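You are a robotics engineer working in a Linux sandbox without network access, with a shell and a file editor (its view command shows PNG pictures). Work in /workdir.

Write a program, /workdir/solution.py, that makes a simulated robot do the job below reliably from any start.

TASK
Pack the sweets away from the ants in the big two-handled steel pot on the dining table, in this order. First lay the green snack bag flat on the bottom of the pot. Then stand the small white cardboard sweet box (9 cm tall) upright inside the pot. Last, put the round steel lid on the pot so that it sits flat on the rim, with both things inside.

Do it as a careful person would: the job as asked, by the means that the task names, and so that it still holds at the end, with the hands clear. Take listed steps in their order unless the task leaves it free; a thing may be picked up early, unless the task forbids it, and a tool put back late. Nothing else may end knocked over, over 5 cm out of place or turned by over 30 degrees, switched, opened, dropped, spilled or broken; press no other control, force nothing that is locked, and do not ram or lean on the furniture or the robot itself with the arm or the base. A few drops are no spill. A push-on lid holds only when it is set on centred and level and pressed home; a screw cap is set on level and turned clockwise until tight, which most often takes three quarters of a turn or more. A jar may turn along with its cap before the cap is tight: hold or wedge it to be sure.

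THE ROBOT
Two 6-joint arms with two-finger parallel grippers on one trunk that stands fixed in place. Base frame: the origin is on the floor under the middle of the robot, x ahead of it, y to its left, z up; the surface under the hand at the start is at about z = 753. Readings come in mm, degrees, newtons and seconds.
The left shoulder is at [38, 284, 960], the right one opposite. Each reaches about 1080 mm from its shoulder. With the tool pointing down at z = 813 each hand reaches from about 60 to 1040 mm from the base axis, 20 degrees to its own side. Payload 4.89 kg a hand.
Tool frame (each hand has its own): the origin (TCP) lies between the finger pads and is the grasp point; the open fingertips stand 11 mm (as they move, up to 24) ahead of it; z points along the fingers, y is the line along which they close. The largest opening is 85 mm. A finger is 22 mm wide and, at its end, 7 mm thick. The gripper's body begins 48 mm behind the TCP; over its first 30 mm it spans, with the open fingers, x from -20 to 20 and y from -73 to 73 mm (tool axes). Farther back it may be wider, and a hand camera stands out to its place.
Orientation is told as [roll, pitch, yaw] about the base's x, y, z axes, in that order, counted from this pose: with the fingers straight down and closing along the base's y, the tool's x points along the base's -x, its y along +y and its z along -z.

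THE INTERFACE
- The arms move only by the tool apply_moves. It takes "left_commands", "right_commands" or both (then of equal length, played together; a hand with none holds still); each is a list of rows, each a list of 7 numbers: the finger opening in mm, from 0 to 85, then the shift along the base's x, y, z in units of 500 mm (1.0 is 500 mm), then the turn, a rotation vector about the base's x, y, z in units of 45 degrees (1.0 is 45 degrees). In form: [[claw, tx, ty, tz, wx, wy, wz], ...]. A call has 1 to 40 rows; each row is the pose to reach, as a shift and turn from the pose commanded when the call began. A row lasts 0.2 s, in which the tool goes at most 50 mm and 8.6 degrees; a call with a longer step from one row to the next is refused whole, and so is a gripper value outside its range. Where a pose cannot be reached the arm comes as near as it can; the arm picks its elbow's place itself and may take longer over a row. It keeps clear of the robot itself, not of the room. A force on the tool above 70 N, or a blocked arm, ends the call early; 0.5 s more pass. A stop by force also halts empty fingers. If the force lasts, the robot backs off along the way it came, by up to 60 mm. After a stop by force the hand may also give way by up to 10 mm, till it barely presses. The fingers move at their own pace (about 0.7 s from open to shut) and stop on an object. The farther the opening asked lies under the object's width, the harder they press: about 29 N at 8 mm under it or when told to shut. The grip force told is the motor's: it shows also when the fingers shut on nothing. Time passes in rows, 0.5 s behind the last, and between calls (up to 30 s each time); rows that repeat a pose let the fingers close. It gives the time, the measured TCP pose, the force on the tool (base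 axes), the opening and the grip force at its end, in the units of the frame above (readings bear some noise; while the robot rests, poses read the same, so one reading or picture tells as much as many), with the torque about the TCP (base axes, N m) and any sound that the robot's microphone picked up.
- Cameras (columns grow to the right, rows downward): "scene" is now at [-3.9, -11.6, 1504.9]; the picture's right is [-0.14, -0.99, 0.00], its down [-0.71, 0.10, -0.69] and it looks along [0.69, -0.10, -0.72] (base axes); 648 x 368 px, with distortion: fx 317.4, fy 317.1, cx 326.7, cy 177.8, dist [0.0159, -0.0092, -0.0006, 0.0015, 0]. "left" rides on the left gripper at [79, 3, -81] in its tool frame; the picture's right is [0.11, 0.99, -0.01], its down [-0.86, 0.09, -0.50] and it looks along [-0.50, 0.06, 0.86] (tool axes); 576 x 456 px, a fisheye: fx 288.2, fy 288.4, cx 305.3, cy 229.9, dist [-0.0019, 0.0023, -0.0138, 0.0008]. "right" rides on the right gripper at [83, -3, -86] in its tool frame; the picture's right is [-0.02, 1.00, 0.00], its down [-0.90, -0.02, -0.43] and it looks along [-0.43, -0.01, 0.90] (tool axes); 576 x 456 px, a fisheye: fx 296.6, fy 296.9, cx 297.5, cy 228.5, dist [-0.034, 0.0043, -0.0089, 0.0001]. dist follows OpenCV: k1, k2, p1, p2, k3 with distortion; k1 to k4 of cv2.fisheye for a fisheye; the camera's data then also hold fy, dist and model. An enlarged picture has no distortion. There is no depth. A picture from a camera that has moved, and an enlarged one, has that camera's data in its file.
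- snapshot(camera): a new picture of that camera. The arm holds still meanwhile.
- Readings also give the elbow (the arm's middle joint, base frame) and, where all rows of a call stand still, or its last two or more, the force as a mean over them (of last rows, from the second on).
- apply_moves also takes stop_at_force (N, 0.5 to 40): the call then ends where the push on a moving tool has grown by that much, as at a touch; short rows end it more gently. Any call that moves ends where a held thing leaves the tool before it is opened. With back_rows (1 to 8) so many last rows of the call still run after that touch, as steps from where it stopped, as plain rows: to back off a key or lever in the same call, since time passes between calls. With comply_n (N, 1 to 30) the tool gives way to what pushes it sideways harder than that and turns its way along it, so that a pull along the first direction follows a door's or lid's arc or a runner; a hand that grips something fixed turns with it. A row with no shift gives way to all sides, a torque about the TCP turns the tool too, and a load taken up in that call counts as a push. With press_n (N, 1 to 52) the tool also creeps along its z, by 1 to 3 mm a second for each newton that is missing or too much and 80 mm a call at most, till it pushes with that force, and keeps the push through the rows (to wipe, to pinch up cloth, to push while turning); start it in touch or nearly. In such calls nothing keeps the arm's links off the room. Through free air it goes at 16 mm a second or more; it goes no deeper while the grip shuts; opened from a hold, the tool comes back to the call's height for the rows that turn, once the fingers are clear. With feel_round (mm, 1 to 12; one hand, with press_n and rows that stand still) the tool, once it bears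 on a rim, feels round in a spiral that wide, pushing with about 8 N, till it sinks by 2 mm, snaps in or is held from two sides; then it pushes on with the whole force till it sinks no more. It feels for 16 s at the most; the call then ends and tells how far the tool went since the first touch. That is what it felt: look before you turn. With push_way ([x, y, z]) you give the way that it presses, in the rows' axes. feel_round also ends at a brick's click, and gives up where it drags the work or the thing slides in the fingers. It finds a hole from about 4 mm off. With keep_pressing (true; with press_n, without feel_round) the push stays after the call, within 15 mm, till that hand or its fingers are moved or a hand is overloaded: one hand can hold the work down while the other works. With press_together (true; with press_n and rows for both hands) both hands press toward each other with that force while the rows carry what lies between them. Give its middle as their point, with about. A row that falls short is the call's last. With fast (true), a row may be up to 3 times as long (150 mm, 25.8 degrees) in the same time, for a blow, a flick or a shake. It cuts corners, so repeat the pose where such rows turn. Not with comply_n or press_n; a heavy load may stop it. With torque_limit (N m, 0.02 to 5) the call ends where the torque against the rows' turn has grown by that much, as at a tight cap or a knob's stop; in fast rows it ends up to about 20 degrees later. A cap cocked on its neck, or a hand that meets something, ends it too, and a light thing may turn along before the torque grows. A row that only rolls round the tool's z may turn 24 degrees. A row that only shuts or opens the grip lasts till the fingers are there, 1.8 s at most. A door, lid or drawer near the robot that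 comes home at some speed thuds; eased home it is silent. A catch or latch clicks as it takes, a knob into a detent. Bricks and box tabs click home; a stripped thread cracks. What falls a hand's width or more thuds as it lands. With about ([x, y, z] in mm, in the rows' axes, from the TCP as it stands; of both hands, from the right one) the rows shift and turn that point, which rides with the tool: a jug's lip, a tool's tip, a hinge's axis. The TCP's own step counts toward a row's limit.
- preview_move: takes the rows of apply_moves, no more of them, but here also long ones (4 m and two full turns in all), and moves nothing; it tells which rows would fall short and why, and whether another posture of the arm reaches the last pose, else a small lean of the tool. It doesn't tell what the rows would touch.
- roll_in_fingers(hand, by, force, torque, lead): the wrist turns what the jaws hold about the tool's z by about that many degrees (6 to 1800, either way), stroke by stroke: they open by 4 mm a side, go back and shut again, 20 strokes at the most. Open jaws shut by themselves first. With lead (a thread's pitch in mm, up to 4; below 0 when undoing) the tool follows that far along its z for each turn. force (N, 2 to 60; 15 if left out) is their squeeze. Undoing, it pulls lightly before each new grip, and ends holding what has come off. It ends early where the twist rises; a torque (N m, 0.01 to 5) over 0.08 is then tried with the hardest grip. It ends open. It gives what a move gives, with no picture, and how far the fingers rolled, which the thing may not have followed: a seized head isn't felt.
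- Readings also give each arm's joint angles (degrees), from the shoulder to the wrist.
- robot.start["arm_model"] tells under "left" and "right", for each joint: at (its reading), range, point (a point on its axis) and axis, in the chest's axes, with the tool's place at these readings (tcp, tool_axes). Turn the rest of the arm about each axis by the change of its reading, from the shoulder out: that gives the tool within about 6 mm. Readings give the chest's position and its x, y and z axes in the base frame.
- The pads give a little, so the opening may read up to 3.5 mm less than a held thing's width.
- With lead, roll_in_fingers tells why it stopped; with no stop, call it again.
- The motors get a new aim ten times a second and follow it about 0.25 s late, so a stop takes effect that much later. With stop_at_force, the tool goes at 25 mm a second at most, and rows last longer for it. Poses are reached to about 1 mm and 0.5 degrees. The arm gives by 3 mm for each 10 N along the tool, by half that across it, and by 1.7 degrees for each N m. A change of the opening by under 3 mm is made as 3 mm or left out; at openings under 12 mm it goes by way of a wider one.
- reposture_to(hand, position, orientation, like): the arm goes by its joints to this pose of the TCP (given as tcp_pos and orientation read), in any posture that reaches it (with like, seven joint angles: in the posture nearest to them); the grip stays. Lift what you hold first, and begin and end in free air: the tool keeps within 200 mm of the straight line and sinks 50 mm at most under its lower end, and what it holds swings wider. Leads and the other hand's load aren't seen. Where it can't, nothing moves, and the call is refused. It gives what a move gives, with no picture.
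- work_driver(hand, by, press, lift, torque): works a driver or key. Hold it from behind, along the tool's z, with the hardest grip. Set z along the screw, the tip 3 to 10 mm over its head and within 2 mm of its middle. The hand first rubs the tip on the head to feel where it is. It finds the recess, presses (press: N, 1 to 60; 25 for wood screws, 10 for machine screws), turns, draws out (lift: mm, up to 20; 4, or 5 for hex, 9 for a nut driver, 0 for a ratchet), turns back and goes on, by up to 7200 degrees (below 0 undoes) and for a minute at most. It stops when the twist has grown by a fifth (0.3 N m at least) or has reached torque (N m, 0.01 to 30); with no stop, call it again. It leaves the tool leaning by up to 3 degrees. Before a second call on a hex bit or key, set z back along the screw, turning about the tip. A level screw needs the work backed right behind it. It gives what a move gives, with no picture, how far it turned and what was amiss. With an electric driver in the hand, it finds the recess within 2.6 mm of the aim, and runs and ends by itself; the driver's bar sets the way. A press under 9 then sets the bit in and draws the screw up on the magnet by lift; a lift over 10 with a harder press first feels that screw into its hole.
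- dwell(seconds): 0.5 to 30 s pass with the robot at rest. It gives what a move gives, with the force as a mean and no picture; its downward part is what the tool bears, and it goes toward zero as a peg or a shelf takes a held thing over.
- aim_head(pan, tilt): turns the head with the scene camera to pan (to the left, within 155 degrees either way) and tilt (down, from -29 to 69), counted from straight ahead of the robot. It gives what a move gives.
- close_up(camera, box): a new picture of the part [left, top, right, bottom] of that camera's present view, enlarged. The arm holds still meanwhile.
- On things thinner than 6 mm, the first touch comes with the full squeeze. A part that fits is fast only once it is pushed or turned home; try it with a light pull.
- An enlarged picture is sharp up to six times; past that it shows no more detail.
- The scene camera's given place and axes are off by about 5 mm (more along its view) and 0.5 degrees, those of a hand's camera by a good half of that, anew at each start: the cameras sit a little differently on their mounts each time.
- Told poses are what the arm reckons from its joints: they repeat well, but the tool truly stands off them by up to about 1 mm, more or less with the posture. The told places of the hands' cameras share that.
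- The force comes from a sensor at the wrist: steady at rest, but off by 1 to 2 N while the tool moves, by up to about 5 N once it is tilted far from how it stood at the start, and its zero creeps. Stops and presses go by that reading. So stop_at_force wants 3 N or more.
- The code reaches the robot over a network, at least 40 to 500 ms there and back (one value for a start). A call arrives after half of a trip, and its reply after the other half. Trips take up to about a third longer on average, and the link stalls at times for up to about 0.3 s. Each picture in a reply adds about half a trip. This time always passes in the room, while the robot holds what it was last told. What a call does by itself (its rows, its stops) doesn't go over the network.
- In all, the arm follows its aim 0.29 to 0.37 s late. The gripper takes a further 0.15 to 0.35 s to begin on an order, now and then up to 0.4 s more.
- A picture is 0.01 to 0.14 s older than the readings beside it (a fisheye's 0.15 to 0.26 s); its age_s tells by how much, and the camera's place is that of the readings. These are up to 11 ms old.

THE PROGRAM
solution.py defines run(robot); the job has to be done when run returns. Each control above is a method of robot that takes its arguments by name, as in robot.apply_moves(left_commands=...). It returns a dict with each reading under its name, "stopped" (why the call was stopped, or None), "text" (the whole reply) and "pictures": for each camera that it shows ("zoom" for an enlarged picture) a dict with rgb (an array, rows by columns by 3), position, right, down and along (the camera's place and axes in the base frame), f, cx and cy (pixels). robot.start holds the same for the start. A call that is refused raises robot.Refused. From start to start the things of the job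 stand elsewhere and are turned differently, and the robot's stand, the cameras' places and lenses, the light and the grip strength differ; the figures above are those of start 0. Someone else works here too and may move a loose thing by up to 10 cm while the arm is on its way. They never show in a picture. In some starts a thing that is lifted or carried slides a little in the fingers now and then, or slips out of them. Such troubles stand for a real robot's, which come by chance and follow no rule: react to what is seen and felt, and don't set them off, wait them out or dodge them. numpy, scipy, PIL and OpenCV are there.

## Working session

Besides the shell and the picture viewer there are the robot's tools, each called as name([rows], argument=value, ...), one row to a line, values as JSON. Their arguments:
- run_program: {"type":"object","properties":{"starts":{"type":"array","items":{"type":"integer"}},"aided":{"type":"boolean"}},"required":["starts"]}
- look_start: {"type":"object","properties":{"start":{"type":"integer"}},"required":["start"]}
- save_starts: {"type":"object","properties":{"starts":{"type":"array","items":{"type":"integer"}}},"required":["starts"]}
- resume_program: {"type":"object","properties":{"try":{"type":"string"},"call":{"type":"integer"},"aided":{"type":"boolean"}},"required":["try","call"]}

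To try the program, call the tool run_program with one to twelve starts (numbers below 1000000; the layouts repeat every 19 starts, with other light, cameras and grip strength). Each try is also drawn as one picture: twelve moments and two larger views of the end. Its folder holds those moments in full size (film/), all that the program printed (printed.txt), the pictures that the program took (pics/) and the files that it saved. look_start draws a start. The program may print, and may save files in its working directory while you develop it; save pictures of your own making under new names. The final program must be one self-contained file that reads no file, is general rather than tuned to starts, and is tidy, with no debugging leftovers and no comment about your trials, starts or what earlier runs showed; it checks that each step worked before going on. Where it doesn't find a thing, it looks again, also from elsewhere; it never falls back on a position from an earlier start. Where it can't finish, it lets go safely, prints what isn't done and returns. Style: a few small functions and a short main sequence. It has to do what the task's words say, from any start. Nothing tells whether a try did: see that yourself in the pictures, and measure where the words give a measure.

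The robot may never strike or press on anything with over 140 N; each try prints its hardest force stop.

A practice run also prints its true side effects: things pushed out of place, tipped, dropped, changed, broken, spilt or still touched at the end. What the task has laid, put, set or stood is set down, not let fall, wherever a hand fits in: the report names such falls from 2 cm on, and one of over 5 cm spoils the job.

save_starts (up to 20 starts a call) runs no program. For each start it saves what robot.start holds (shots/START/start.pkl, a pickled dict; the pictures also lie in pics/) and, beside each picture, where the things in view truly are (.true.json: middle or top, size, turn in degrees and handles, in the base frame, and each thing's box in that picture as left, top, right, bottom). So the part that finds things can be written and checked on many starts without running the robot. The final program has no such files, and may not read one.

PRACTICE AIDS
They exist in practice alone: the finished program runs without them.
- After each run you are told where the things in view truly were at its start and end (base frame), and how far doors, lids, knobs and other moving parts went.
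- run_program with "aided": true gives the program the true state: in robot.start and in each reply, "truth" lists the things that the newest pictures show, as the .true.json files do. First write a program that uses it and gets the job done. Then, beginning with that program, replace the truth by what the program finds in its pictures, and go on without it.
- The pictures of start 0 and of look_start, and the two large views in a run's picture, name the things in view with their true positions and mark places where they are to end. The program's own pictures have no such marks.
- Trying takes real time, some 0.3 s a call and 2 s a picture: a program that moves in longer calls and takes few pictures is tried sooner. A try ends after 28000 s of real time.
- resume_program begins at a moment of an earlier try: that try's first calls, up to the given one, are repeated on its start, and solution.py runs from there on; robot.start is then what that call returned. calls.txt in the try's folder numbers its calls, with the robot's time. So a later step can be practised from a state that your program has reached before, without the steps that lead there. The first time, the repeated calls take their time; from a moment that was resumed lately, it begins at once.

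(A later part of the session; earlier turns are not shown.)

```bash
cd /workdir && cat src/3_things.py src/4_arm.py
```

```text
# ---------------------------------------------------------------- the things
# Each see_...(views, near, span) searches within `span` of `near`, a point on the surface that the thing rests on.
# It returns the thing's fitted values, which begin with x, y, z, or None.

def circle(middle, radius, count=90):
    around = np.arange(count) * 360 / count
    return middle + radius * way(around), way(around + 90)


def pot_outline(pot, eye=None):
    """pot: the middle of the rim and its radius."""
    return circle(pot[:3], pot[3])


def near_rim(pot, eye):
    points, tangents = pot_outline(pot)
    return points, tangents * ((points - pot[:3]) @ (eye - pot[:3]) > 0)[:, None]


def see_pot(views, near, span):
    def shape(x, y):
        distance = np.hypot(x, y) - POT_RADIUS + 1
        return distance, [(distance < -7, 0.3 * (GREY + GREEN))]

    score, middle, _ = match(views, near + POT_HEIGHT * UP, span, shape)[0]
    pot, support = fit(views, pot_outline, np.r_[middle, POT_RADIUS], [20, 20, 0.5, 2], light=0.2)
    return pot if score > 0.45 and support > 0.45 else None


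def on_lid(lid, points):
    """lid: the middle of its underside, its radius and its roll and pitch."""
    return lid[:3] + turn_of([lid[4], lid[5], 0]).apply(points)


def lid_outline(lid, eye):
    edge, along = circle(np.zeros(3), lid[3])
    edge[:, 2] = 3 * (edge @ (eye - lid[:3]) < lid[3] ** 2)
    knob, around = circle(KNOB_TOP * UP, KNOB_RADIUS, 16)
    return on_lid(lid, np.vstack([edge, knob])), np.vstack([along, around])


def lid_shape(x, y):
    distance = np.hypot(x, y) - LID_RADIUS
    return distance, [(distance < -8, 0.3 * GREY)]


def see_lid(views, near, span):
    _, middle, _ = match(views, near, span, lid_shape)[0]
    spread = [20, 20, 5, 1, 3, 3] if len(views) > 1 else [20, 20, 0.3, 1, 0.05, 0.05]
    lid, support = fit(views, lid_outline, np.r_[middle, LID_RADIUS, 0, 0], spread, (12, 8, 4, 2))
    _, knob = fit(views, lambda top, eye: circle(top, KNOB_RADIUS, 24), on_lid(lid, KNOB_TOP * UP), [2, 2, 2], (4, 2))
    return lid if support > 0.5 and knob > 0.55 else None


BAG_CORNERS = np.array([(1, 1, 0), (-1, 1, 0), (-1, -1, 0), (1, -1, 0)]) * [BAG_LENGTH / 2, BAG_WIDTH / 2, 0]


def bag_sides(bag):
    """bag: its middle at the seals' height, its yaw and each corner's offset.

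    Returns the sides' middles, their vectors from corner to corner and their outward normals; 1 and 3 are the seals.
    """
    corners = bag[:3] + turn_about(bag[3] * UP).apply(BAG_CORNERS + bag[4:].reshape(4, 3))
    sides = np.roll(corners, -1, 0) - corners
    return corners + sides / 2, sides, unit(np.cross(sides, UP))


def off_bag(bag, points):
    """How far the points lie outside the bag, seen from above."""
    middles, _, outward = bag_sides(bag)
    return (points @ outward.T - (middles * outward).sum(1)).max(-1)


def bag_outline(bag, eye=None):
    middles, sides, outward = bag_sides(bag)
    along = np.linspace(-0.42, 0.42, 21)[:, None, None]
    waist = np.array([[1], [0], [1], [0]]) * ((6 - 18 * along ** 2) * outward + 2 * UP)
    return (middles + along * sides - waist).reshape(-1, 3), np.tile(unit(sides), (21, 1))


def see_bag(views, near, span):
    def shape(x, y):
        distance = np.maximum(abs(x) - BAG_LENGTH / 2, abs(y) - 49 - x * x / 800)
        inside = distance < -2
        return distance, [(inside & (x > -32) & (x < 56), GREEN), (inside & (x < -38), 0.4 * (WHITE - GREEN)),
                          ((distance > 3) & (distance < 15), -0.6 * GREEN)]

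    score, middle, yaw = match(views, near + SEAL_HEIGHT * UP, span, shape, range(0, 360, 6), cell=4)[0]
    spread = [20, 20, 0.5, 10] + [3, 3, 6 if len(views) > 1 else 0.5] * 4
    bag, support = fit(views, bag_outline, np.r_[middle, yaw, np.zeros(12)], spread, (8, 5, 3))
    return bag if score > 1.25 and support > 0.35 else None


def box_turn(box):
    """box: its middle, its yaw, its three sizes, and the roll and pitch that tell on which face it rests."""
    return turn_of([box[7], box[8], box[3]])


def stands(box):
    return box is not None and box_turn(box).apply(UP)[2] > np.cos(np.radians(7))


def box_outline(box, eye):
    turn, half = box_turn(box), box[4:7] / 2
    eye = turn.inv().apply(eye - box[:3])
    points, tangents = [], []
    for axis, a, b in itertools.product(range(3), (1, -1), (1, -1)):
        edge, along = np.roll([0, a, b], axis), np.eye(3)[axis]
        points.append((edge + np.linspace(-0.8, 0.8, (7, 5, 9)[axis])[:, None] * along) * half)
        tangents.append(np.tile(along * (edge * eye > half).any(), (len(points[-1]), 1)))
    return box[:3] + turn.apply(np.vstack(points)), turn.apply(np.vstack(tangents))


def foot_is_darker(views, box):
    """Whether the dark band that is printed low on the box's wide faces lies at this model's foot."""
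    turn, darker = box_turn(box), 0
    for view, end in itertools.product(views, (1, -1)):
        facing = unit(turn.inv().apply(view.position - box[:3]))[1]
        strip = np.linspace([-0.3, 0.5, 0.4], [0.3, 0.5, 0.4], 9) * [1, np.sign(facing), end] * box[4:7]
        light = sample(view.lab, view.project(box[:3] + turn.apply(strip))[None])[..., 0].mean()
        darker += end * light * max(abs(facing) - 0.15, 0)
    return darker > 0


def see_box(views, near, span):
    def shape(x, y):
        distance = np.maximum(abs(x) - length / 2, abs(y) - width / 2)
        return distance, [(distance < -2, 0.5 * WHITE + 0.2 * GREY), ((distance > 4) & (distance < 14), -0.5 * WHITE)]

    best, best_score = None, 1.65
    for roll, pitch in ((0, 0), (90, 0), (0, 90)):
        length, width, height = abs(turn_of([roll, pitch, 0]).apply(BOX_SIZE))
        for score, top, yaw in match(views, near + height * UP, span, shape, range(0, 180, 10), extent=65, count=2):
            guess = np.r_[top - height / 2 * UP, yaw, BOX_SIZE, roll, pitch]
            tilt = 1 if len(views) > 1 else 0.01
            box, support = fit(views, box_outline, guess, [10, 10, 1, 15, 1, 0.7, 2, tilt, tilt], (5, 3, 2))
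            if support > 0.62 and score + support > best_score:
                box[3] += 180 * (roll != pitch and not foot_is_darker(views, box))
                best, best_score = box, score + support
    return best


# ---------------------------------------------------------------- the arms

Posture = collections.namedtuple('Posture', 'heading stretch twist joints')


class Arm:
    """One arm with its gripper and camera."""

    MAX_STRETCH = 800

    def __init__(self, robot, name):
        self.robot, self.name, self.side = robot, name, 1 if name == 'left' else -1
        self.base = np.add(robot.start['chest position'], robot.start['arm_model'][name]['point'][0])
        self.rest = np.array([420, 500 * self.side, TABLE_HEIGHT + 420, 0, 0, 0])
        self.reply, self.width = robot.start, OPEN
        self.camera_error, self.table = np.zeros(6), None
        self.taken_at = None

    def read(self, key):
        return self.reply[f'{self.name}_{key}']

    @property
    def pose(self):
        return np.r_[self.read('tcp_pos'), self.read('orientation')]

    def posture(self, pose):
        """At the pose(s): the arm's heading, its stretch, its last joint's angle and the middles of its three wrist joints."""
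        frame = tool_axes(pose[..., 3:])
        wrist = pose[..., :3] - 242 * frame[..., 2] - self.base
        heading = bearing(wrist) + self.side * np.degrees(np.arcsin(134 / np.maximum(135, flat_length(wrist))))
        across = way(heading + 90)
        link = unit(np.cross(frame[..., 2], across))
        joints = np.stack([wrist, wrist - 100 * link, wrist - 100 * link + 134 * self.side * across])
        twist = np.degrees(np.arctan2(-(link * frame[..., 1]).sum(-1), -(link * frame[..., 0]).sum(-1)))
        return Posture(heading, np.linalg.norm(joints[2], axis=-1), twist, self.base + joints)

    def reaches(self, pose, headroom=0):
        _, stretch, twist, joints = self.posture(shifted(pose, headroom * UP))
        return (stretch < self.MAX_STRETCH) & (flat_length(joints[0] - self.base) > 250) & (abs(twist) < 155)

    def leaned(self, pose, pivot=(0, 0, 0)):
        """The pose, with the hand leaned toward the shoulder about a tool point as far as the reach demands."""
        point = placed(pose, [pivot])[0]
        for lean in range(0, 60, 2):
            turn = turn_about(lean * way(bearing(point - self.base) - 90)) * turn_of(pose[3:])
            leaned = pose_with(point, pivot, angles_of(turn))
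            if self.posture(leaned).stretch < self.MAX_STRETCH - 5:
                break
        return leaned

    def unwound(self, pose):
        """The pose as position, lean and yaw, with the yaw counted as the wrist can turn."""
        heading, _, twist, _ = self.posture(pose)
        turn = turn_of(pose[3:])
        yaw = 2 * np.degrees(np.arctan2(*turn.as_quat()[2:]))
        lean = (turn * turn_about(-yaw * UP)).as_rotvec(degrees=True)
        return np.r_[pose[:3], lean[:2], heading + twist + wrap(yaw - heading - twist)]

    def play(self, poses, widths, slack=8, **options):
        """Go through the poses, one row each. Returns False where a touch stopped the hand."""
        for first in range(0, len(poses), 40):
            start, part = self.pose, poses[first:first + 40]
            turns = (turn_of(part[:, 3:]) * turn_of(start[3:]).inv()).as_rotvec(degrees=True)
            rows = np.c_[widths[first:first + 40], (part - start)[:, :3] / 500, turns / 45]
            self.reply = self.robot.apply_moves(**{f'{self.name}_commands': rows.tolist()}, **options)
            self.width = rows[-1, 0]
            if 'left the tool' in str(self.reply['stopped']):
                self.taken_at = None
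                raise Trouble('the load slipped out of the fingers')
            if self.reply['stopped']:
                return False
            require(np.linalg.norm((self.pose - part[-1])[:3]) < slack, f'the {self.name} hand fell short of its goal')
        return True

    def glide(self, *goals, width=None, step=40, **options):
        """Go through the goals in straight lines. Returns False where a touch stopped the hand."""
        path = [self.unwound(self.pose)]
        for goal in map(self.unwound, goals):
            change = goal - path[-1]
            count = max(np.linalg.norm(change[:3]) / step, (np.hypot(*change[3:5]) + abs(change[5])) / 8)
            path.extend(np.linspace(path[-1], goal, int(count) + 2)[1:])
        path = np.array(path[1:])
        path[:, 3:] = angles_of(turn_about(path[:, 3:] * [1, 1, 0]) * turn_about(path[:, 3:] * UP))
        return self.play(path, [self.width if width is None else width] * len(path), **options)

    def move(self, *goals, **options):
        require(self.glide(*goals, **options), f'the {self.name} hand met something on its way')

    def travel(self, goal, height=CLEAR_HEIGHT, **options):
        """Go up to a clear height, across and down to the goal."""
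        over = [self.leaned(np.r_[pose[:2], max(pose[2], height), pose[3:]]) for pose in (self.pose, goal)]
        self.move(*over, goal, **options)

    def touch_down(self, lowest):
        """Creep to the lowest pose until two touches in a row come at the same height."""
        height = np.inf
        for _ in range(5):
            require(not self.glide(lowest, step=0.8, stop_at_force=3.5), 'nothing was felt under the hand')
            if abs(self.pose[2] - height) < 1.5:
                break
            height = self.pose[2]

    def grip(self, width):
        self.play(np.array([self.pose] * 3), [width] * 3)
        return self.read('width')

    def set_down(self, pose, width):
        """Set the load down by touch at about this pose, open and draw back."""
        self.move(shifted(pose, 45 * UP), shifted(pose, 22 * UP), step=5, stop_at_force=7)
        self.touch_down(shifted(pose, -10 * UP))
        self.release(width)

    def release(self, width):
        self.taken_at = None
        self.grip(width)
        self.move(shifted(self.pose, 55 * UP), step=8)

    def withdraw(self):
        """Put back what the hand still holds and go to the rest pose, out of the other arm's way."""
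        if self.taken_at is not None:
            self.travel(self.leaned(shifted(self.taken_at, 120 * UP)), CARRY_HEIGHT, step=20)
            self.glide(self.taken_at, step=4, stop_at_force=5)
            self.release(min(self.read('width') + 25, OPEN))
        if np.linalg.norm(self.pose - self.rest) > 10:
            self.travel(self.rest)

    def view(self):
        view = View(self.robot.snapshot(camera=self.name)['pictures'][self.name], self.camera_error)
        view.hide_hand(self.pose, self.read('width'))
        return view

    def survey(self, point, stations):
        """Pictures of a point from stations given as (distance, turn, roll, pitch)."""
        views = []
        for distance, turn, roll, pitch in stations:
            sight = HAND_CAMERA + distance * np.array([-0.2, 0, 0.98])
            angles = angles_of(turn_of([roll, pitch, bearing(point - self.base)]) * turn_about(turn * UP))
            self.travel(self.leaned(pose_with(point, sight, angles), sight), width=OPEN, slack=200)
            views.append(self.view())
        return views
```

```bash
cd /workdir && cat src/5_job.py
```

```text
# ---------------------------------------------------------------- looking around

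AROUND = [(330, 0, 0, 0), (330, 0, 22, -5), (330, 0, 0, -28), (330, 0, -22, -5)]
INTO_POT = [(250, -50, 12, 0), (250, 50, -12, 0), (300, 0, 0, 0)]


class Job:
    """The robot and what it has seen. `bag`, `box` and `lid` are set only while they are in or on the pot."""

    def __init__(self, robot):
        self.robot, self.arms = robot, [Arm(robot, 'left'), Arm(robot, 'right')]
        self.table, self.pan, self.overview = TABLE_HEIGHT, None, None
        self.pot = self.pot_from_head = self.bag = self.box = self.lid = None
        self.lid_place = self.free_place = None
        self.doubted, self.tried = [], []

    def on_table(self, thing):
        return np.r_[thing[:2], self.table]

    @property
    def floor(self):
        return self.on_table(self.pot) + POT_FLOOR * UP

    def nearest(self, thing):
        return min(self.arms, key=lambda arm: flat_length(thing[:3] - arm.base))

    def make_way(self, arm=None):
        """Withdraw every arm but the given one."""
        for other in self.arms:
            if other is not arm:
                other.withdraw()
        return arm

    def head_view(self, pan=0):
        if pan != self.pan:
            self.robot.aim_head(pan=pan, tilt=46)
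            self.pan = pan
        return View(self.robot.close_up(camera='scene', box=[144, 58, 504, 268])['pictures']['zoom'], np.zeros(6))

    def leads(self, see, name):
        """Places worth a closer look: where the head camera sees the thing, then where a hand's does from high up."""
        for pan in (0, -25, 25):
            if pan:
                self.make_way()
            found = see([self.head_view(pan) if pan else self.overview], self.on_table(720 * way(pan)), 480)
            if found is not None:
                yield self.on_table(found)
        for place in map(self.on_table, itertools.product((550, 800), (-400, -130, 140))):
            found = see(self.make_way(self.nearest(place)).survey(place + 120 * UP, AROUND), place, 200)
            if found is not None:
                yield self.on_table(found)
        raise Lost(f'the {name} was not found')

    def locate(self, see, name, height, stations=AROUND):
        """A thing's values, with the hand camera's views that show it."""
        for near in self.leads(see, name):
            for _ in range(2):
                views = self.make_way(self.nearest(near)).survey(near + height * UP, stations)
                found = see(views, near, 130)
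                if found is None:
                    break
                if flat_length(found[:3] - near) < 60:
                    return found, views
                near = self.on_table(found)

    def calibrate(self, arm):
        """Find the table's height and the hand camera's mounting error from views of the lid."""
        stations = [(290, -85, 0, 0), (330, 0, 0, -25), (290, 85, 0, 0), (400, 0, 20 * arm.side, 12)]
        for near in self.leads(see_lid, 'lid'):
            arm.camera_error[:] = 0
            views = self.make_way(arm).survey(near, stations)
            guess = np.r_[match(views, near, 130, lid_shape)[0][1], LID_RADIUS, 0, 0]
            lid, support = fit(views, lid_outline, guess, [20, 20, 15, 3, 0.02, 0.02], (12, 8, 4, 2, 2), calibrate=True)
            if support > 0.8:
                arm.table, self.lid_place = lid[2], lid[:3]
                self.table = np.mean([arm.table for arm in self.arms if arm.table])
                return

    def take_stock(self):
        """See where the pot stands and what is in it or on it."""
        self.make_way()
        self.overview = self.head_view()
        for arm in self.arms:
            if not arm.table:
                self.calibrate(arm)
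        rim, views = self.locate(see_pot, 'pot', POT_HEIGHT, INTO_POT)
        self.lid = see_lid(views, rim[:3], 120) if stands(self.box) else None
        if self.lid is None:
            self.pot, self.pot_from_head = rim, see_pot([self.overview], self.on_table(rim), 130)
            self.bag = see_bag(views, self.floor, 70)
            box = see_box(views, self.floor, 100) if self.bag is not None else None
            self.box = box if box is not None and off_bag(self.bag, box[:3]) > -10 else None

    def obstacles(self, views, thing):
        """Points on the upper edges of the pot and of what stands round a thing."""
        return np.vstack([standing_edges(views, self.on_table(thing), 200), circle(self.pot[:3], self.pot[3] - 2, 150)[0]])

    def confirm(self, name, view, outline, thing, light=1.0):
        """Make sure that a thing is still where it was measured. A place that was doubted and measured again stands."""
        now, support = fit([view], outline, thing, [4, 4, 2] + [0.5] * (len(thing) - 3), (6, 5, 3), light)
        measured_again = any(np.linalg.norm(thing[:3] - place) < 3 for place in self.doubted)
        if (support < 0.6 or flat_length(now - thing) > 9) and not measured_again:
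            self.doubted.append(thing[:3])
            raise Trouble(f'the {name} is no longer where it was')

    def confirm_pot(self):
        if self.pot_from_head is not None:
            self.confirm('pot', self.head_view(), near_rim, self.pot_from_head, light=0.2)

    def choose(self, name, plans):
        """The best of the plans (merit, arm, grasp, ...). A grasp like one that was tried before counts for less."""
        def merit(plan):
            alike = [np.linalg.norm(tool_axes(plan[2][3:]) - axes) < 0.2 for thing, axes in self.tried if thing == name]
            return plan[0] - 2 * sum(alike) ** 3

        best = max(plans, key=merit, default=None)
        require(best, f'no hand can get at the {name} and bring it to the pot')
        self.tried.append((name, tool_axes(best[2][3:])))
        self.make_way(best[1])
        return best[1:]


def room(arm, pose, width, obstacles):
    """How far hand and wrist stay from the obstacles, sideways or above them."""
    def gap(points):
        offsets = points[:, None] - obstacles
        return np.maximum(flat_length(offsets), offsets[..., 2]).min()

    return min(gap(placed(pose, hand_outline(width))), gap(chain(arm.posture(pose).joints, 25)) - WRIST_RADIUS)


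def room_in_pot(points, pot):
    """How far each set of points stays from the pot's wall and rim."""
    inside, above = pot[3] - POT_WALL - flat_length(points - pot[:3]), points[..., 2] - pot[2]
    return np.where(above < 0, inside, np.hypot(np.maximum(inside, 0), above)).min(-1)


# ---------------------------------------------------------------- the bag

PINCH_WIDTH, PINCH_LEAN, PINCH_DEPTH = 32, 52, 13

# The fingertips' way into the pot: distance from its middle toward the shoulder, height over its floor, lean.
# The hanging bag's far end meets the floor by the far wall, then the held end is drawn back and down.
LAYING = [(10, 295, 36), (5, 160, 33), (-72, 142, 32), (-75, 127, 32), (-42, 116, 32), (-6, 99, 27), (14, 82, 17),
          (27, 63, 8), (34, 46, 1)]


def pinch_pose(point, heading, flip, lean, width):
    """The pose with the lower fingertip at the point and the hand leaned toward the heading."""
    return pose_with(point, [0, flip * width / 2, tip(width)], [-flip * lean, 0, heading - 90 * flip])


def laying_path(job, arm, flip):
    heading, path = bearing(-job.floor), []
    for distance, height, lean in LAYING:
        pose = pinch_pose(job.floor + distance * way(heading) + height * UP, heading, flip, lean, 0)
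        pose = arm.leaned(pose, [0, 0, tip(0)])
        path.append(shifted(pose, min(room_in_pot(placed(pose, hand_outline(0)), job.pot) - 6, 0) * way(heading)))


def bag_plans(job, bag, obstacles):
    """The ways to pinch a seal that stands off the table. Over the lid, the leaning hand is sure to find room."""
    middles, _, normals = bag_sides(bag)
    for arm, end, flip in itertools.product(job.arms, (1, 3), (1, -1)):
        seal, outward = job.on_table(middles[end]), normals[end]
        grasp = pinch_pose(seal + 10 * outward + 6 * UP, bearing(outward), flip, PINCH_LEAN, PINCH_WIDTH)
        free = room(arm, grasp, PINCH_WIDTH, obstacles)
        if free > 5 and arm.reaches(grasp, 110) and arm.reaches(laying_path(job, arm, flip)).all():
            merit = min(free, 40) + 15 * outward @ unit(job.lid_place - seal) + 15 * (arm is job.nearest(job.pot))
            droop = max(job.table + 13 - middles[end, 2], 0)
            yield merit - 12 * droop - abs(arm.posture(grasp).twist) / 50, arm, grasp, seal, outward, flip


def pinch_bag(job, arm, bag, seal, outward, flip):
    """Feel for the table beside the seal, slide one finger under the seal and close the other on it."""
    def pose(distance, height, width=PINCH_WIDTH, lean=PINCH_LEAN):
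        return pinch_pose(seal + distance * outward + height * UP, bearing(outward), flip, lean, width)

    arm.travel(pose(10, 45), width=PINCH_WIDTH)
    job.confirm('bag', arm.view(), bag_outline, bag)
    arm.move(pose(10, 12), step=5, stop_at_force=5)
    arm.touch_down(pose(10, -6))
    height = arm.pose[2] - pose(10, 0)[2] + 2
    arm.move(pose(10, height))
    job.confirm('bag', arm.view(), bag_outline, bag)
    arm.move(pose(-PINCH_DEPTH, height), step=4)
    widths = [26, 26, 20, 20, 14, 14, 8, 8, 0, 0, 0, 0]
    arm.play(np.array([pose(-PINCH_DEPTH, height + 9 * (1 - width / PINCH_WIDTH), width) for width in widths]), widths)
    arm.taken_at = arm.pose
    arm.move(pose(-20, 70, 0), pose(-45, 130, 0, 33), step=12)


def holds_bag(arm):
    view = arm.view()
    ahead = placed(arm.pose, list(itertools.product([0], range(-16, 17, 2), range(34, 80, 4))))
    return (sample(view.tints, view.project(ahead)[None]) @ GREEN).mean() > 0.05


def lay_bag(job):
    """lay the bag flat in the pot"""
    bag, views = job.locate(see_bag, 'bag', SEAL_HEIGHT)
    job.free_place = job.on_table(bag)
    arm, _, seal, outward, flip = job.choose('bag', bag_plans(job, bag, job.obstacles(views, bag)))
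    pinch_bag(job, arm, bag, seal, outward, flip)
    over, lowered, *laying = laying_path(job, arm, flip)
    arm.travel(over, over[2], step=30)
    if not holds_bag(arm):
        arm.taken_at = None
        raise Trouble('the bag is not in the fingers')
    job.confirm_pot()
    arm.move(lowered, step=15)
    arm.move(*laying[:-1], step=5, stop_at_force=9)
    arm.glide(laying[-1], step=5, stop_at_force=9)
    arm.release(PINCH_WIDTH)


# ---------------------------------------------------------------- the box

GRIP_DEPTH = 12


def box_pose(top, turn, width, pitch, yaw):
    """The pose(s) that hold a box, turned so, by its top end; pitch and yaw are the hand's against the box."""
    hand = turn * turn_of(np.stack(np.broadcast_arrays(0, pitch, yaw), -1))
    return pose_with(top - turn.apply(GRIP_DEPTH * UP), [0, 0, tip(width) - 6], angles_of(hand))


def spot_in_pot(job, arm, size, pitch):
    """The pose with the most room in which to stand the box (width between the fingers, depth, height) beside the bag."""
    width, depth, height = size
    heading, radius, skew = (grid.ravel() for grid in np.meshgrid(range(0, 360, 8), range(56, 90, 3), [-15, 0, 15, 165, 180, 195]))
    feet = job.floor + radius[:, None] * way(heading)
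    poses = box_pose(feet + height * UP, Rotation.identity(), width, pitch, heading + skew)
    reached = arm.reaches(poses, 60) & (arm.posture(poses).joints[..., 2].min(0) > CLEAR_HEIGHT + 25)
    if not reached.any():
        return -np.inf, None
    poses, feet = poses[reached], feet[reached]
    ring = chain(np.array([(1, 1, 0), (1, -1, 0), (-1, -1, 0), (-1, 1, 0), (1, 1, 0)]) * [depth / 2, width / 2, 0], 12)
    soles = placed(np.c_[feet, poses[:, 3:] * UP], ring)
    hands = placed(poses, hand_outline(width + 10))
    free = np.minimum.reduce([off_bag(job.bag, soles).min(-1), room_in_pot(soles, job.pot), room_in_pot(hands, job.pot)])
    return free.max(), poses[free.argmax()]


def box_plans(job, box, obstacles):
    """The ways to take the box. One that lies, or is hemmed in, is first stood where the bag was."""
    turn = box_turn(box)
    top = box[:3] + turn.apply(box[6] / 2 * UP)
    obstacles = obstacles[(abs(turn.inv().apply((obstacles - box[:3]) * [1, 1, 0])) > box[4:7] / 2 + 11).any(1)]
    stood_free = stands(box) and flat_length(box[:3] - job.free_place) < 30
    for arm, across, pitch in itertools.product(job.arms, (0, 1), [-65, -55, -45, *range(-32, 33, 8)]):
        width, depth = box[4 + across], box[5 - across]
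        in_pot, spot = spot_in_pot(job, arm, (width, depth, box[6]), pitch) if pitch > -45 else (-np.inf, None)
        outside = box_pose(job.free_place + box[6] * UP, Rotation.identity(), width, pitch, bearing(job.free_place))
        for yaw in (90 - 90 * across, 270 - 90 * across):
            grasp = box_pose(top, turn, width, pitch, yaw)
            free = room(arm, grasp, width + 18, obstacles) - 4
            if free > 1 and tool_axes(grasp[3:])[2, 2] < -0.65 and arm.reaches(grasp, 80):
                ease = min(free, 40) / 20 - abs(pitch) / 20 - abs(arm.posture(grasp).twist) / 200 + (arm is job.nearest(box))
                if in_pot > 0:
                    yield min(free, in_pot, 15) + ease, arm, grasp, width, spot
                if not stood_free and arm.reaches(outside, 60):
                    yield min(free, 15) / 2 - 7 + ease, arm, grasp, width, outside


def take(job, arm, name, outline, thing, grasp, width, squeeze):
    """Go down round a thing that is so wide, making sure that it is still there, grip it and lift it."""
    arm.travel(shifted(grasp, 35 * UP), width=width + 18)
    job.confirm(name, arm.view(), outline, thing)
    arm.move(grasp, step=5, stop_at_force=5)
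    job.confirm(name, arm.view(), outline, thing)
    if abs(arm.grip(width - squeeze) - width) > squeeze - 1.5:
        arm.release(width + 18)
        raise Trouble(f'the {name} is not in the fingers')
    arm.taken_at = grasp
    arm.move(shifted(grasp, 25 * UP), step=8)


def stand_box(job):
    """stand the box upright in the pot"""
    if job.box is None:
        box, views = job.locate(see_box, 'box', BOX_SIZE[2])
        obstacles = job.obstacles(views, box)
    else:
        box, obstacles = job.box, circle(job.pot[:3], job.pot[3] - POT_WALL, 150)[0]
    arm, grasp, width, spot = job.choose('box', box_plans(job, box, obstacles))
    take(job, arm, 'box', box_outline, box, grasp, width, 7)
    inward = 15 * way(bearing(job.pot[:3] - spot[:3]))
    arm.travel(arm.leaned(shifted(spot, 180 * UP + inward), [0, 0, 60]), CARRY_HEIGHT, step=30)
    job.confirm_pot()
    arm.set_down(spot, width + 10)


# ---------------------------------------------------------------- the lid

LID_HOVER = 50


def lid_plans(job, lid):
    def pose(lid):
        turn = turn_of([lid[4], lid[5], 0]) * turn_of([0, pitch, bearing(lid[:3] - arm.base)])
        return pose_with(on_lid(lid, KNOB_MIDDLE * UP), [0, 0, 9], angles_of(turn))

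    for arm, pitch in itertools.product(job.arms, range(0, -40, -3)):
        grasp, seat = pose(lid), pose(np.r_[job.pot, 0, 0])
        if arm.reaches(grasp, 60) and arm.reaches(seat, LID_HOVER + 15) and arm.reaches(grasp, seat[2] - grasp[2] + LID_HOVER + 15):
            yield pitch + (arm is job.nearest(job.pot)), arm, grasp, seat


def lid_sits(job):
    return job.lid is not None and flat_length(job.lid[:3] - job.pot[:3]) < 4.5 and np.hypot(*job.lid[4:]) < 2.5


def put_lid(job):
    """put the lid flat on the pot's rim"""
    lid = job.lid if job.lid is not None else job.locate(see_lid, 'lid', 0)[0]
    arm, grasp, seat = job.choose('lid', lid_plans(job, lid))
    take(job, arm, 'lid', lid_outline, lid, grasp, 2 * KNOB_RADIUS, 12)
    arm.travel(shifted(seat, LID_HOVER * UP), seat[2] + LID_HOVER, step=25)
    job.confirm_pot()
    arm.set_down(seat, 70)


# ---------------------------------------------------------------- the job

ROUNDS = 14


def steps_left(job):
    done = {lay_bag: job.bag is not None, stand_box: stands(job.box), put_lid: lid_sits(job)}
    return [step for step in done if not done[step]]


def run(robot):
    job = Job(robot)
    for rounds_left in reversed(range(ROUNDS)):
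        try:
            job.take_stock()
            if not steps_left(job) or not rounds_left:
                break
            steps_left(job)[0](job)
        except (Trouble, robot.Refused) as trouble:
            print(f'Trouble: {trouble}.')
            if isinstance(trouble, Lost):
                break
    for arm in job.arms:
        with contextlib.suppress(Trouble, robot.Refused):
            arm.withdraw()
    print('Not done: ' + '; '.join(step.__doc__ for step in steps_left(job)) if steps_left(job) else 'Done.')
```

```bash
cd /workdir && cat dev/mk.sh dev/trace.py dev/x_keys.py dev/x_modes.py dev/x_force.py dev/x_lay.py dev/ed.py dev/inpot.py dev/d2.py; ls runs | tail -30; ls runs/022_start51 runs/022_start51/pics | head -100
```

```text
cd /workdir; cat src/[1-5]*.py "$@" > solution.py; python -c "import ast;ast.parse(open('solution.py').read())"; wc -l solution.py


# ================= DEV TRACE (appended for practice only)
import json, traceback
_LOG=[]; _J={}; _T={}
class _R:
    def __init__(s,r): s._r=r
    def __getattr__(s,k): return getattr(s._r,k)
    def snapshot(s,**k): return s.note(s._r.snapshot(**k))
    def close_up(s,**k): return s.note(s._r.close_up(**k))
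    def note(s,r):
        _T.clear(); _T.update({t['name']:t for t in r.get('truth') or [] if 'centre' in t}); return r
def _truth(f):
    t=_T.get(dict(see_pot='stock pot',see_lid='pot lid',see_bag='coconut candy bag',see_box='sweet box')[f])
    return '' if not t else '| T %s %s'%(t['centre'],'top %d z %s'%(t['top_z']-_J['job'].table,[int(c[2]-_J['job'].table) for c in t['corners']]) if 'corners' in t else 'yaw %s tilt %s'%(t['yaw'],t['tilt']))
def _t(): return round(max(a.reply['t'] for a in _J['job'].arms))
def _f(x): return None if x is None else np.round(x,1).tolist()
_vi=View.__init__
def _vinit(self,picture,error):
    _vi(self,picture,error); self.n=len(_LOG)
    cv2.imwrite(f'v{self.n:02d}.png',picture['rgb'][...,::-1])
    _LOG.append(dict(pic={k:(v.tolist() if hasattr(v,'tolist') else v) for k,v in picture.items() if k!='rgb'},err=error,pose=None,truth=dict(_T)))
View.__init__=_vinit
_hh=View.hide_hand
def _hide(self,pose,width): _hh(self,pose,width); _LOG[self.n].update(pose=pose.tolist(),width=width)
View.hide_hand=_hide
_S=[]
_fit=fit
def fit(*a,**k):
    r=_fit(*a,**k); _S.append(round(float(r[1]),2)); _J['fit']=r[0]
    if k.get('calibrate'): print(_t(),'cal',_f(r[0]),_S[-1],_f(a[0][0].error))
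    return r
_match=match
def match(*a,**k):
    r=_match(*a,**k); _S.append('m%.2f'%r[0][0]); return r
def _wrap_see(f):
    def g(views,near,span):
        _S.clear(); r=f(views,near,span); print(_t(),f.__name__,'v%d+%d'%(views[0].n,len(views)),_f(r),*_S,_truth(f.__name__) if len(views)>1 else '')
        _J['calls'].append((f.__name__,[v.n for v in views],_f(near),span)); return r
    return g
see_pot,see_lid,see_bag,see_box=map(_wrap_see,(see_pot,see_lid,see_bag,see_box))
_un=Job.confirm
def _conf(self,name,view,outline,thing,**k):
    r=False
    try: _un(self,name,view,outline,thing,**k); r=True
    finally: print(_t(),'unmoved',outline.__name__,'v%d'%view.n,r,_S[-1],_f((_J['fit']-thing)[:2]))
Job.confirm=_conf
_bp=Job.choose
def _ch(self,name,plans):
    plans=list(plans); r=_bp(self,name,plans); print(_t(),'plan',name,round(max(p[0] for p in plans),1),r[0].name,*[np.round(x).astype(int).tolist() for x in r[1:]]); return r
Job.choose=_ch
_play=Arm.play
def _pl(self,poses,widths,**o):
    try: return _play(self,poses,widths,**o)
    finally:
        if self.reply.get('stopped'): print(_t(),'STOP',self.name,'left',_f((self.pose-poses[-1])[:3]),_f(self.read('ft_force')),'' if 'stop_at_force' in o else self.reply['stopped'])
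        elif 'reach' in self.reply.get('text',''): print(_t(),'REACH',_f(poses[-1]),_f(self.pose),[l[:200] for l in self.reply['text'].split('\n') if 'reach' in l])
        if 'heard' in self.reply.get('text',''): print(_t(),[l[:200] for l in self.reply['text'].split('\n') if 'heard' in l])
Arm.play=_pl
_gr=Arm.grip
def _grip(self,w): r=_gr(self,w); print(_t(),'grip',_f(w),r,self.read('finger_force')); return r
Arm.grip=_grip
_ji=Job.__init__
def _jinit(self,robot): _ji(self,robot); _J['job']=self
Job.__init__=_jinit
_run=run
def run(robot):
    _J['calls']=[]
    with open('out.txt','w') as f, contextlib.redirect_stdout(f):
        try: _run(_R(robot))
        except Exception: print(traceback.format_exc())
    json.dump(dict(views=_LOG,calls=_J['calls']),open('log2.json','w'),default=lambda a:a.tolist())
    print(*[l for l in open('out.txt') if not l[0].isdigit()],sep='',end='')

KEYS={0: [852.0, -3.0], 1: [827.0, 100.0], 2: [826.0, 51.0], 3: [781.0, 158.0], 4: [871.0, 129.0], 5: [889.0, -115.0], 6: [901.0, 41.0], 7: [806.0, -58.0], 8: [864.0, -37.0], 9: [898.0, 76.0], 10: [875.0, 8.0], 11: [813.0, -151.0], 12: [800.0, 57.0], 13: [809.0, -72.0], 14: [815.0, 142.0], 15: [850.0, 25.0], 16: [826.0, 90.0], 17: [802.0, -86.0], 18: [910.0, 166.0]}
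def which(robot):
    p=[t['centre'][:2] for t in robot.start['truth'] if t['name']=='stock pot' and 'centre' in t][0]
    return min(KEYS,key=lambda k:np.linalg.norm(np.array(KEYS[k])-p))

MODES={13:'bag_low lid_8',17:'bag_high lid_25',10:'lid_70',0:'box_pot_low',1:'bag_low',12:'box_pot',4:'box_pot_low'}


# ================= forced mishaps (practice only)
_DONE=set(); _MODE={}
def _once(k):
    if k in _MODE['m'] and k not in _DONE: _DONE.add(k); print('FORCE',k); return True
def _drop(arm):
    arm.taken_at=None; arm.grip(min(85,arm.read('width')+25)); raise Trouble('forced drop')
_pb=pinch_bag
def pinch_bag(job,arm,*a):
    _pb(job,arm,*a)
    if _once('bag_low'): _drop(arm)
    if _once('bag_high'): arm.move(shifted(arm.pose,[40,0,120])); _drop(arm)
_take=take
def take(job,arm,name,*a):
    _take(job,arm,name,*a)
    def tilt(v):
        p=shifted(arm.pose,25*UP); arm.move(np.r_[p[:3],angles_of(turn_of(p[3:])*turn_about(np.array(v)))],slack=50)
    if name=='box':
        if _once('box_x'): tilt([28,0,0]); _drop(arm)
        if _once('box_y'): tilt([0,-40,0]); _drop(arm)
        if _once('box_high'): arm.move(arm.leaned(shifted(arm.pose,150*UP))); _drop(arm)
    if name=='lid':
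        if _once('lid_high'): arm.move(shifted(arm.pose,130*UP)); _drop(arm)
_sd=Arm.set_down
def _set(arm,pose,width):
    job=_J['job']
    if width!=70 and flat_length(pose[:3]-job.pot[:3])<120:
        if _once('box_pot'): _drop(arm)
        if _once('box_pot_low'): arm.move(shifted(pose,50*UP+20*way(bearing(job.pot[:3]-pose[:3]))),step=10); _drop(arm)
    if width==70:
        for d in (8,25,70):
            if _once('lid_%d'%d): arm.move(shifted(arm.pose,[-d,0,0])); _drop(arm)
    _sd(arm,pose,width)
Arm.set_down=_set
_run2=run
def run(robot):
    _MODE['m']=MODES.get(which(robot),'').split(); _run2(robot)

PATH=[(-15, 295, 50), (-25, 160, 55), (-66, 142, 55), (-66, 126, 55), (-36, 115, 55), (-8, 101, 46), (2, 92, 36), (13, 80, 23), (26, 63, 11), (38, 47, 0)]
VAR=(52,13,0.8,10,2)
def run(robot):
    np.set_printoptions(precision=0,suppress=True,linewidth=200,legacy='1.25')
    lean,depth,z0,z1,slow=VAR; LAYING[:]=PATH
    T={}; n=[0]; out=open('out.txt','w',buffering=1)
    def note(r): T.update({t['name']:t for t in r['truth'] if 'centre' in t}); return r
    def snap(box=(190,170,420,380)):
        r=note(robot.close_up(camera=arm.name,box=list(box))); cv2.imwrite('c%d.png'%n[0],r['pictures']['zoom']['rgb'][...,::-1]); n[0]+=1
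    note(robot.start); job=Job(robot); job.make_way(); note(robot.snapshot(camera='scene'))
    p=T['stock pot']; job.table=p['foot_top_z'][0]; job.pot=np.r_[p['centre'][:2],job.table+150,118]
    C=np.array(T['coconut candy bag']['corners']); order=np.argsort(-C[:,1]); m=C[order[:2]].mean(0); outward=unit((m-C.mean(0))*[1,1,0]); seal=job.on_table(m); flip=1
    arm=job.nearest(job.pot)
    def pose(distance, height, width=PINCH_WIDTH): return pinch_pose(seal + distance * outward + height * UP, bearing(outward), flip, lean, width)
    arm.travel(pose(6, 25), width=PINCH_WIDTH); h=5.7
    arm.move(pose(6, h+z0),pose(-depth, h+z0), step=4)
    widths=[w for w in (26,20,14,8) for _ in range(slow)]+[0]*4
    arm.play(np.array([pose(-depth, h+z0 + (z1-z0) * (1 - w / PINCH_WIDTH), w) for w in widths]), widths)
    arm.move(shifted(arm.pose, 110 * UP - 30 * outward), step=12)
    over, lowered, *laying = laying_path(job, arm, flip)
    hd=bearing(arm.base-job.floor); F=np.array([way(hd),way(hd+90),UP])
    arm.travel(over, over[2], step=30)
    arm.move(lowered, laying[0], step=15); snap((130,40,470,380))
    t=placed(arm.pose,[[0,0,tip(0)]])[0]; B=T['coconut candy bag']; C=(np.array(B['corners'])-t)@F.T; C=C[np.argsort(C[:,2])]
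    print('f%d'%arm.read('finger_force'),'mid',(B['centre']-t)@F.T,'far',C[0],C[1],end=' ',file=out)
    arm.glide(*laying[1:], step=5, stop_at_force=9); snap((130,40,470,380))
    arm.release(PINCH_WIDTH)
    arm.travel(arm.leaned(np.r_[job.pot[:2],job.pot[2]+110,0,0,bearing(job.floor-arm.base)]),width=85); snap((190,50,420,260))
    B=T['coconut candy bag']; print('=> top %d'%(B['top_z']-job.floor[2]),(B['centre']-job.floor)@F.T,np.array(B['corners'])[:,2]-job.floor[2],file=out)
def ed(f,*pairs):
    s=open(f).read()
    for a,b in zip(pairs[::2],pairs[1::2]):
        assert s.count(a)>=1,(f,a); s=s.replace(a,b)
    open(f,'w').write(s)
# sheet of the last look into the open pot of each run
import sys,json,glob,cv2
for f in sorted(glob.glob('/workdir/src/[1-3]*.py')): exec(open(f).read())
ims=[]
for d in sys.argv[1:]:
    L=json.load(open(d+'/log2.json')); c=[c for c in L['calls'] if c[0]=='see_bag' and len(c[1])==3][-1]; n=c[1][2]
    im=cv2.imread(f'{d}/v{n:02d}.png'); v=View(dict(L['views'][n]['pic'],rgb=im[...,::-1]),np.zeros(6))
    u=v.project(np.array(c[2])+40*UP); im=cv2.resize(cv2.getRectSubPix(im,(230,230),tuple(u)),(345,345),interpolation=cv2.INTER_CUBIC)
    cv2.putText(im,d[5:],(2,14),0,.5,(0,255,255)); ims.append(im)
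while len(ims)%4: ims.append(ims[0]*0)
cv2.imwrite('dev/v.png',np.vstack([np.hstack(ims[i:i+4]) for i in range(0,len(ims),4)]))
import json,glob,sys,time,os,pickle,types
for f in sorted(glob.glob('/workdir/src/[1-5]*.py')): exec(open(f).read())
np.set_printoptions(precision=1,suppress=True,linewidth=220,legacy='1.25')
def V(d,n,k=None):
    if k: return [V(d,n+i) for i in range(k)]
    e=json.load(open(d+'/log2.json'))['views'][n]; v=View(dict(e['pic'],rgb=cv2.imread(f'{d}/v{n:02d}.png')[...,::-1]),np.array(e['err']))
    if e['pose']: v.hide_hand(np.array(e['pose']),e['width'])
    v.T=e.get('truth'); v.e=e; return v
def lines(d): return [l.replace(', ',',').split() for l in open(d+'/out.txt') if l[0].isdigit()]
def draw(v,P,col=(255,0,255),im=None):
    if im is None: im=(v.camera['rgb']*(0.6+0.4*v.free[...,None])).astype('u1').copy()
    for u in v.project(P): cv2.circle(im,(int(u[0]*8),int(u[1]*8)),8,col,-1,cv2.LINE_AA,3)
    return im
def sheet(ims,cols,w,out='dev/v.png'):
    ims=[cv2.resize(i,(w,int(w*.79)),interpolation=cv2.INTER_AREA) for i in ims]
    while len(ims)%cols: ims.append(ims[0]*0)
    cv2.imwrite(out,np.vstack([np.hstack(ims[i:i+cols]) for i in range(0,len(ims),cols)])[...,::-1])
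018_start48
018_start57
019_start38
019_start45
019_start48
020_start51
020_start55
020_start57
020_start58
020_start60
020_start61
020_start62
020_start63
021_start38
021_start41
021_start44
021_start45
021_start48
021_start50
021_start52
021_start56
021_start57
021_start60
022_start48
022_start50
022_start51
022_start55
022_start57
022_start58
022_start61
runs/022_start51:
calls.txt
film
film.png
log2.json
out.txt
pics
printed.txt
solution.py
v00.png
v01.png
v02.png
v03.png
v04.png
v05.png
v06.png
v07.png
v08.png
v09.png
v10.png
v100.png
v101.png
v102.png
v103.png
v104.png
v105.png
v106.png
v107.png
v108.png
v109.png
v11.png
v110.png
v111.png
v112.png
v113.png
v114.png
v115.png
v116.png
v117.png
v118.png
v119.png
v12.png
v120.png
v121.png
v122.png
v123.png
v124.png
v125.png
v126.png
v127.png
v128.png
v129.png
v13.png
v130.png
v131.png
v132.png
v133.png
v134.png
v135.png
v136.png
v137.png
v138.png
v139.png
v14.png
v140.png
v141.png
v142.png
v143.png
v144.png
v145.png
v146.png
v147.png
v148.png
v149.png
v15.png
v150.png
v16.png
v17.png
v18.png
v19.png
v20.png
v21.png
v22.png
v23.png
v24.png
v25.png
v26.png
v27.png
v28.png
v29.png
v30.png
v31.png
v32.png
v33.png
v34.png
v35.png
v36.png
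v37.png
v38.png
v39.png
```

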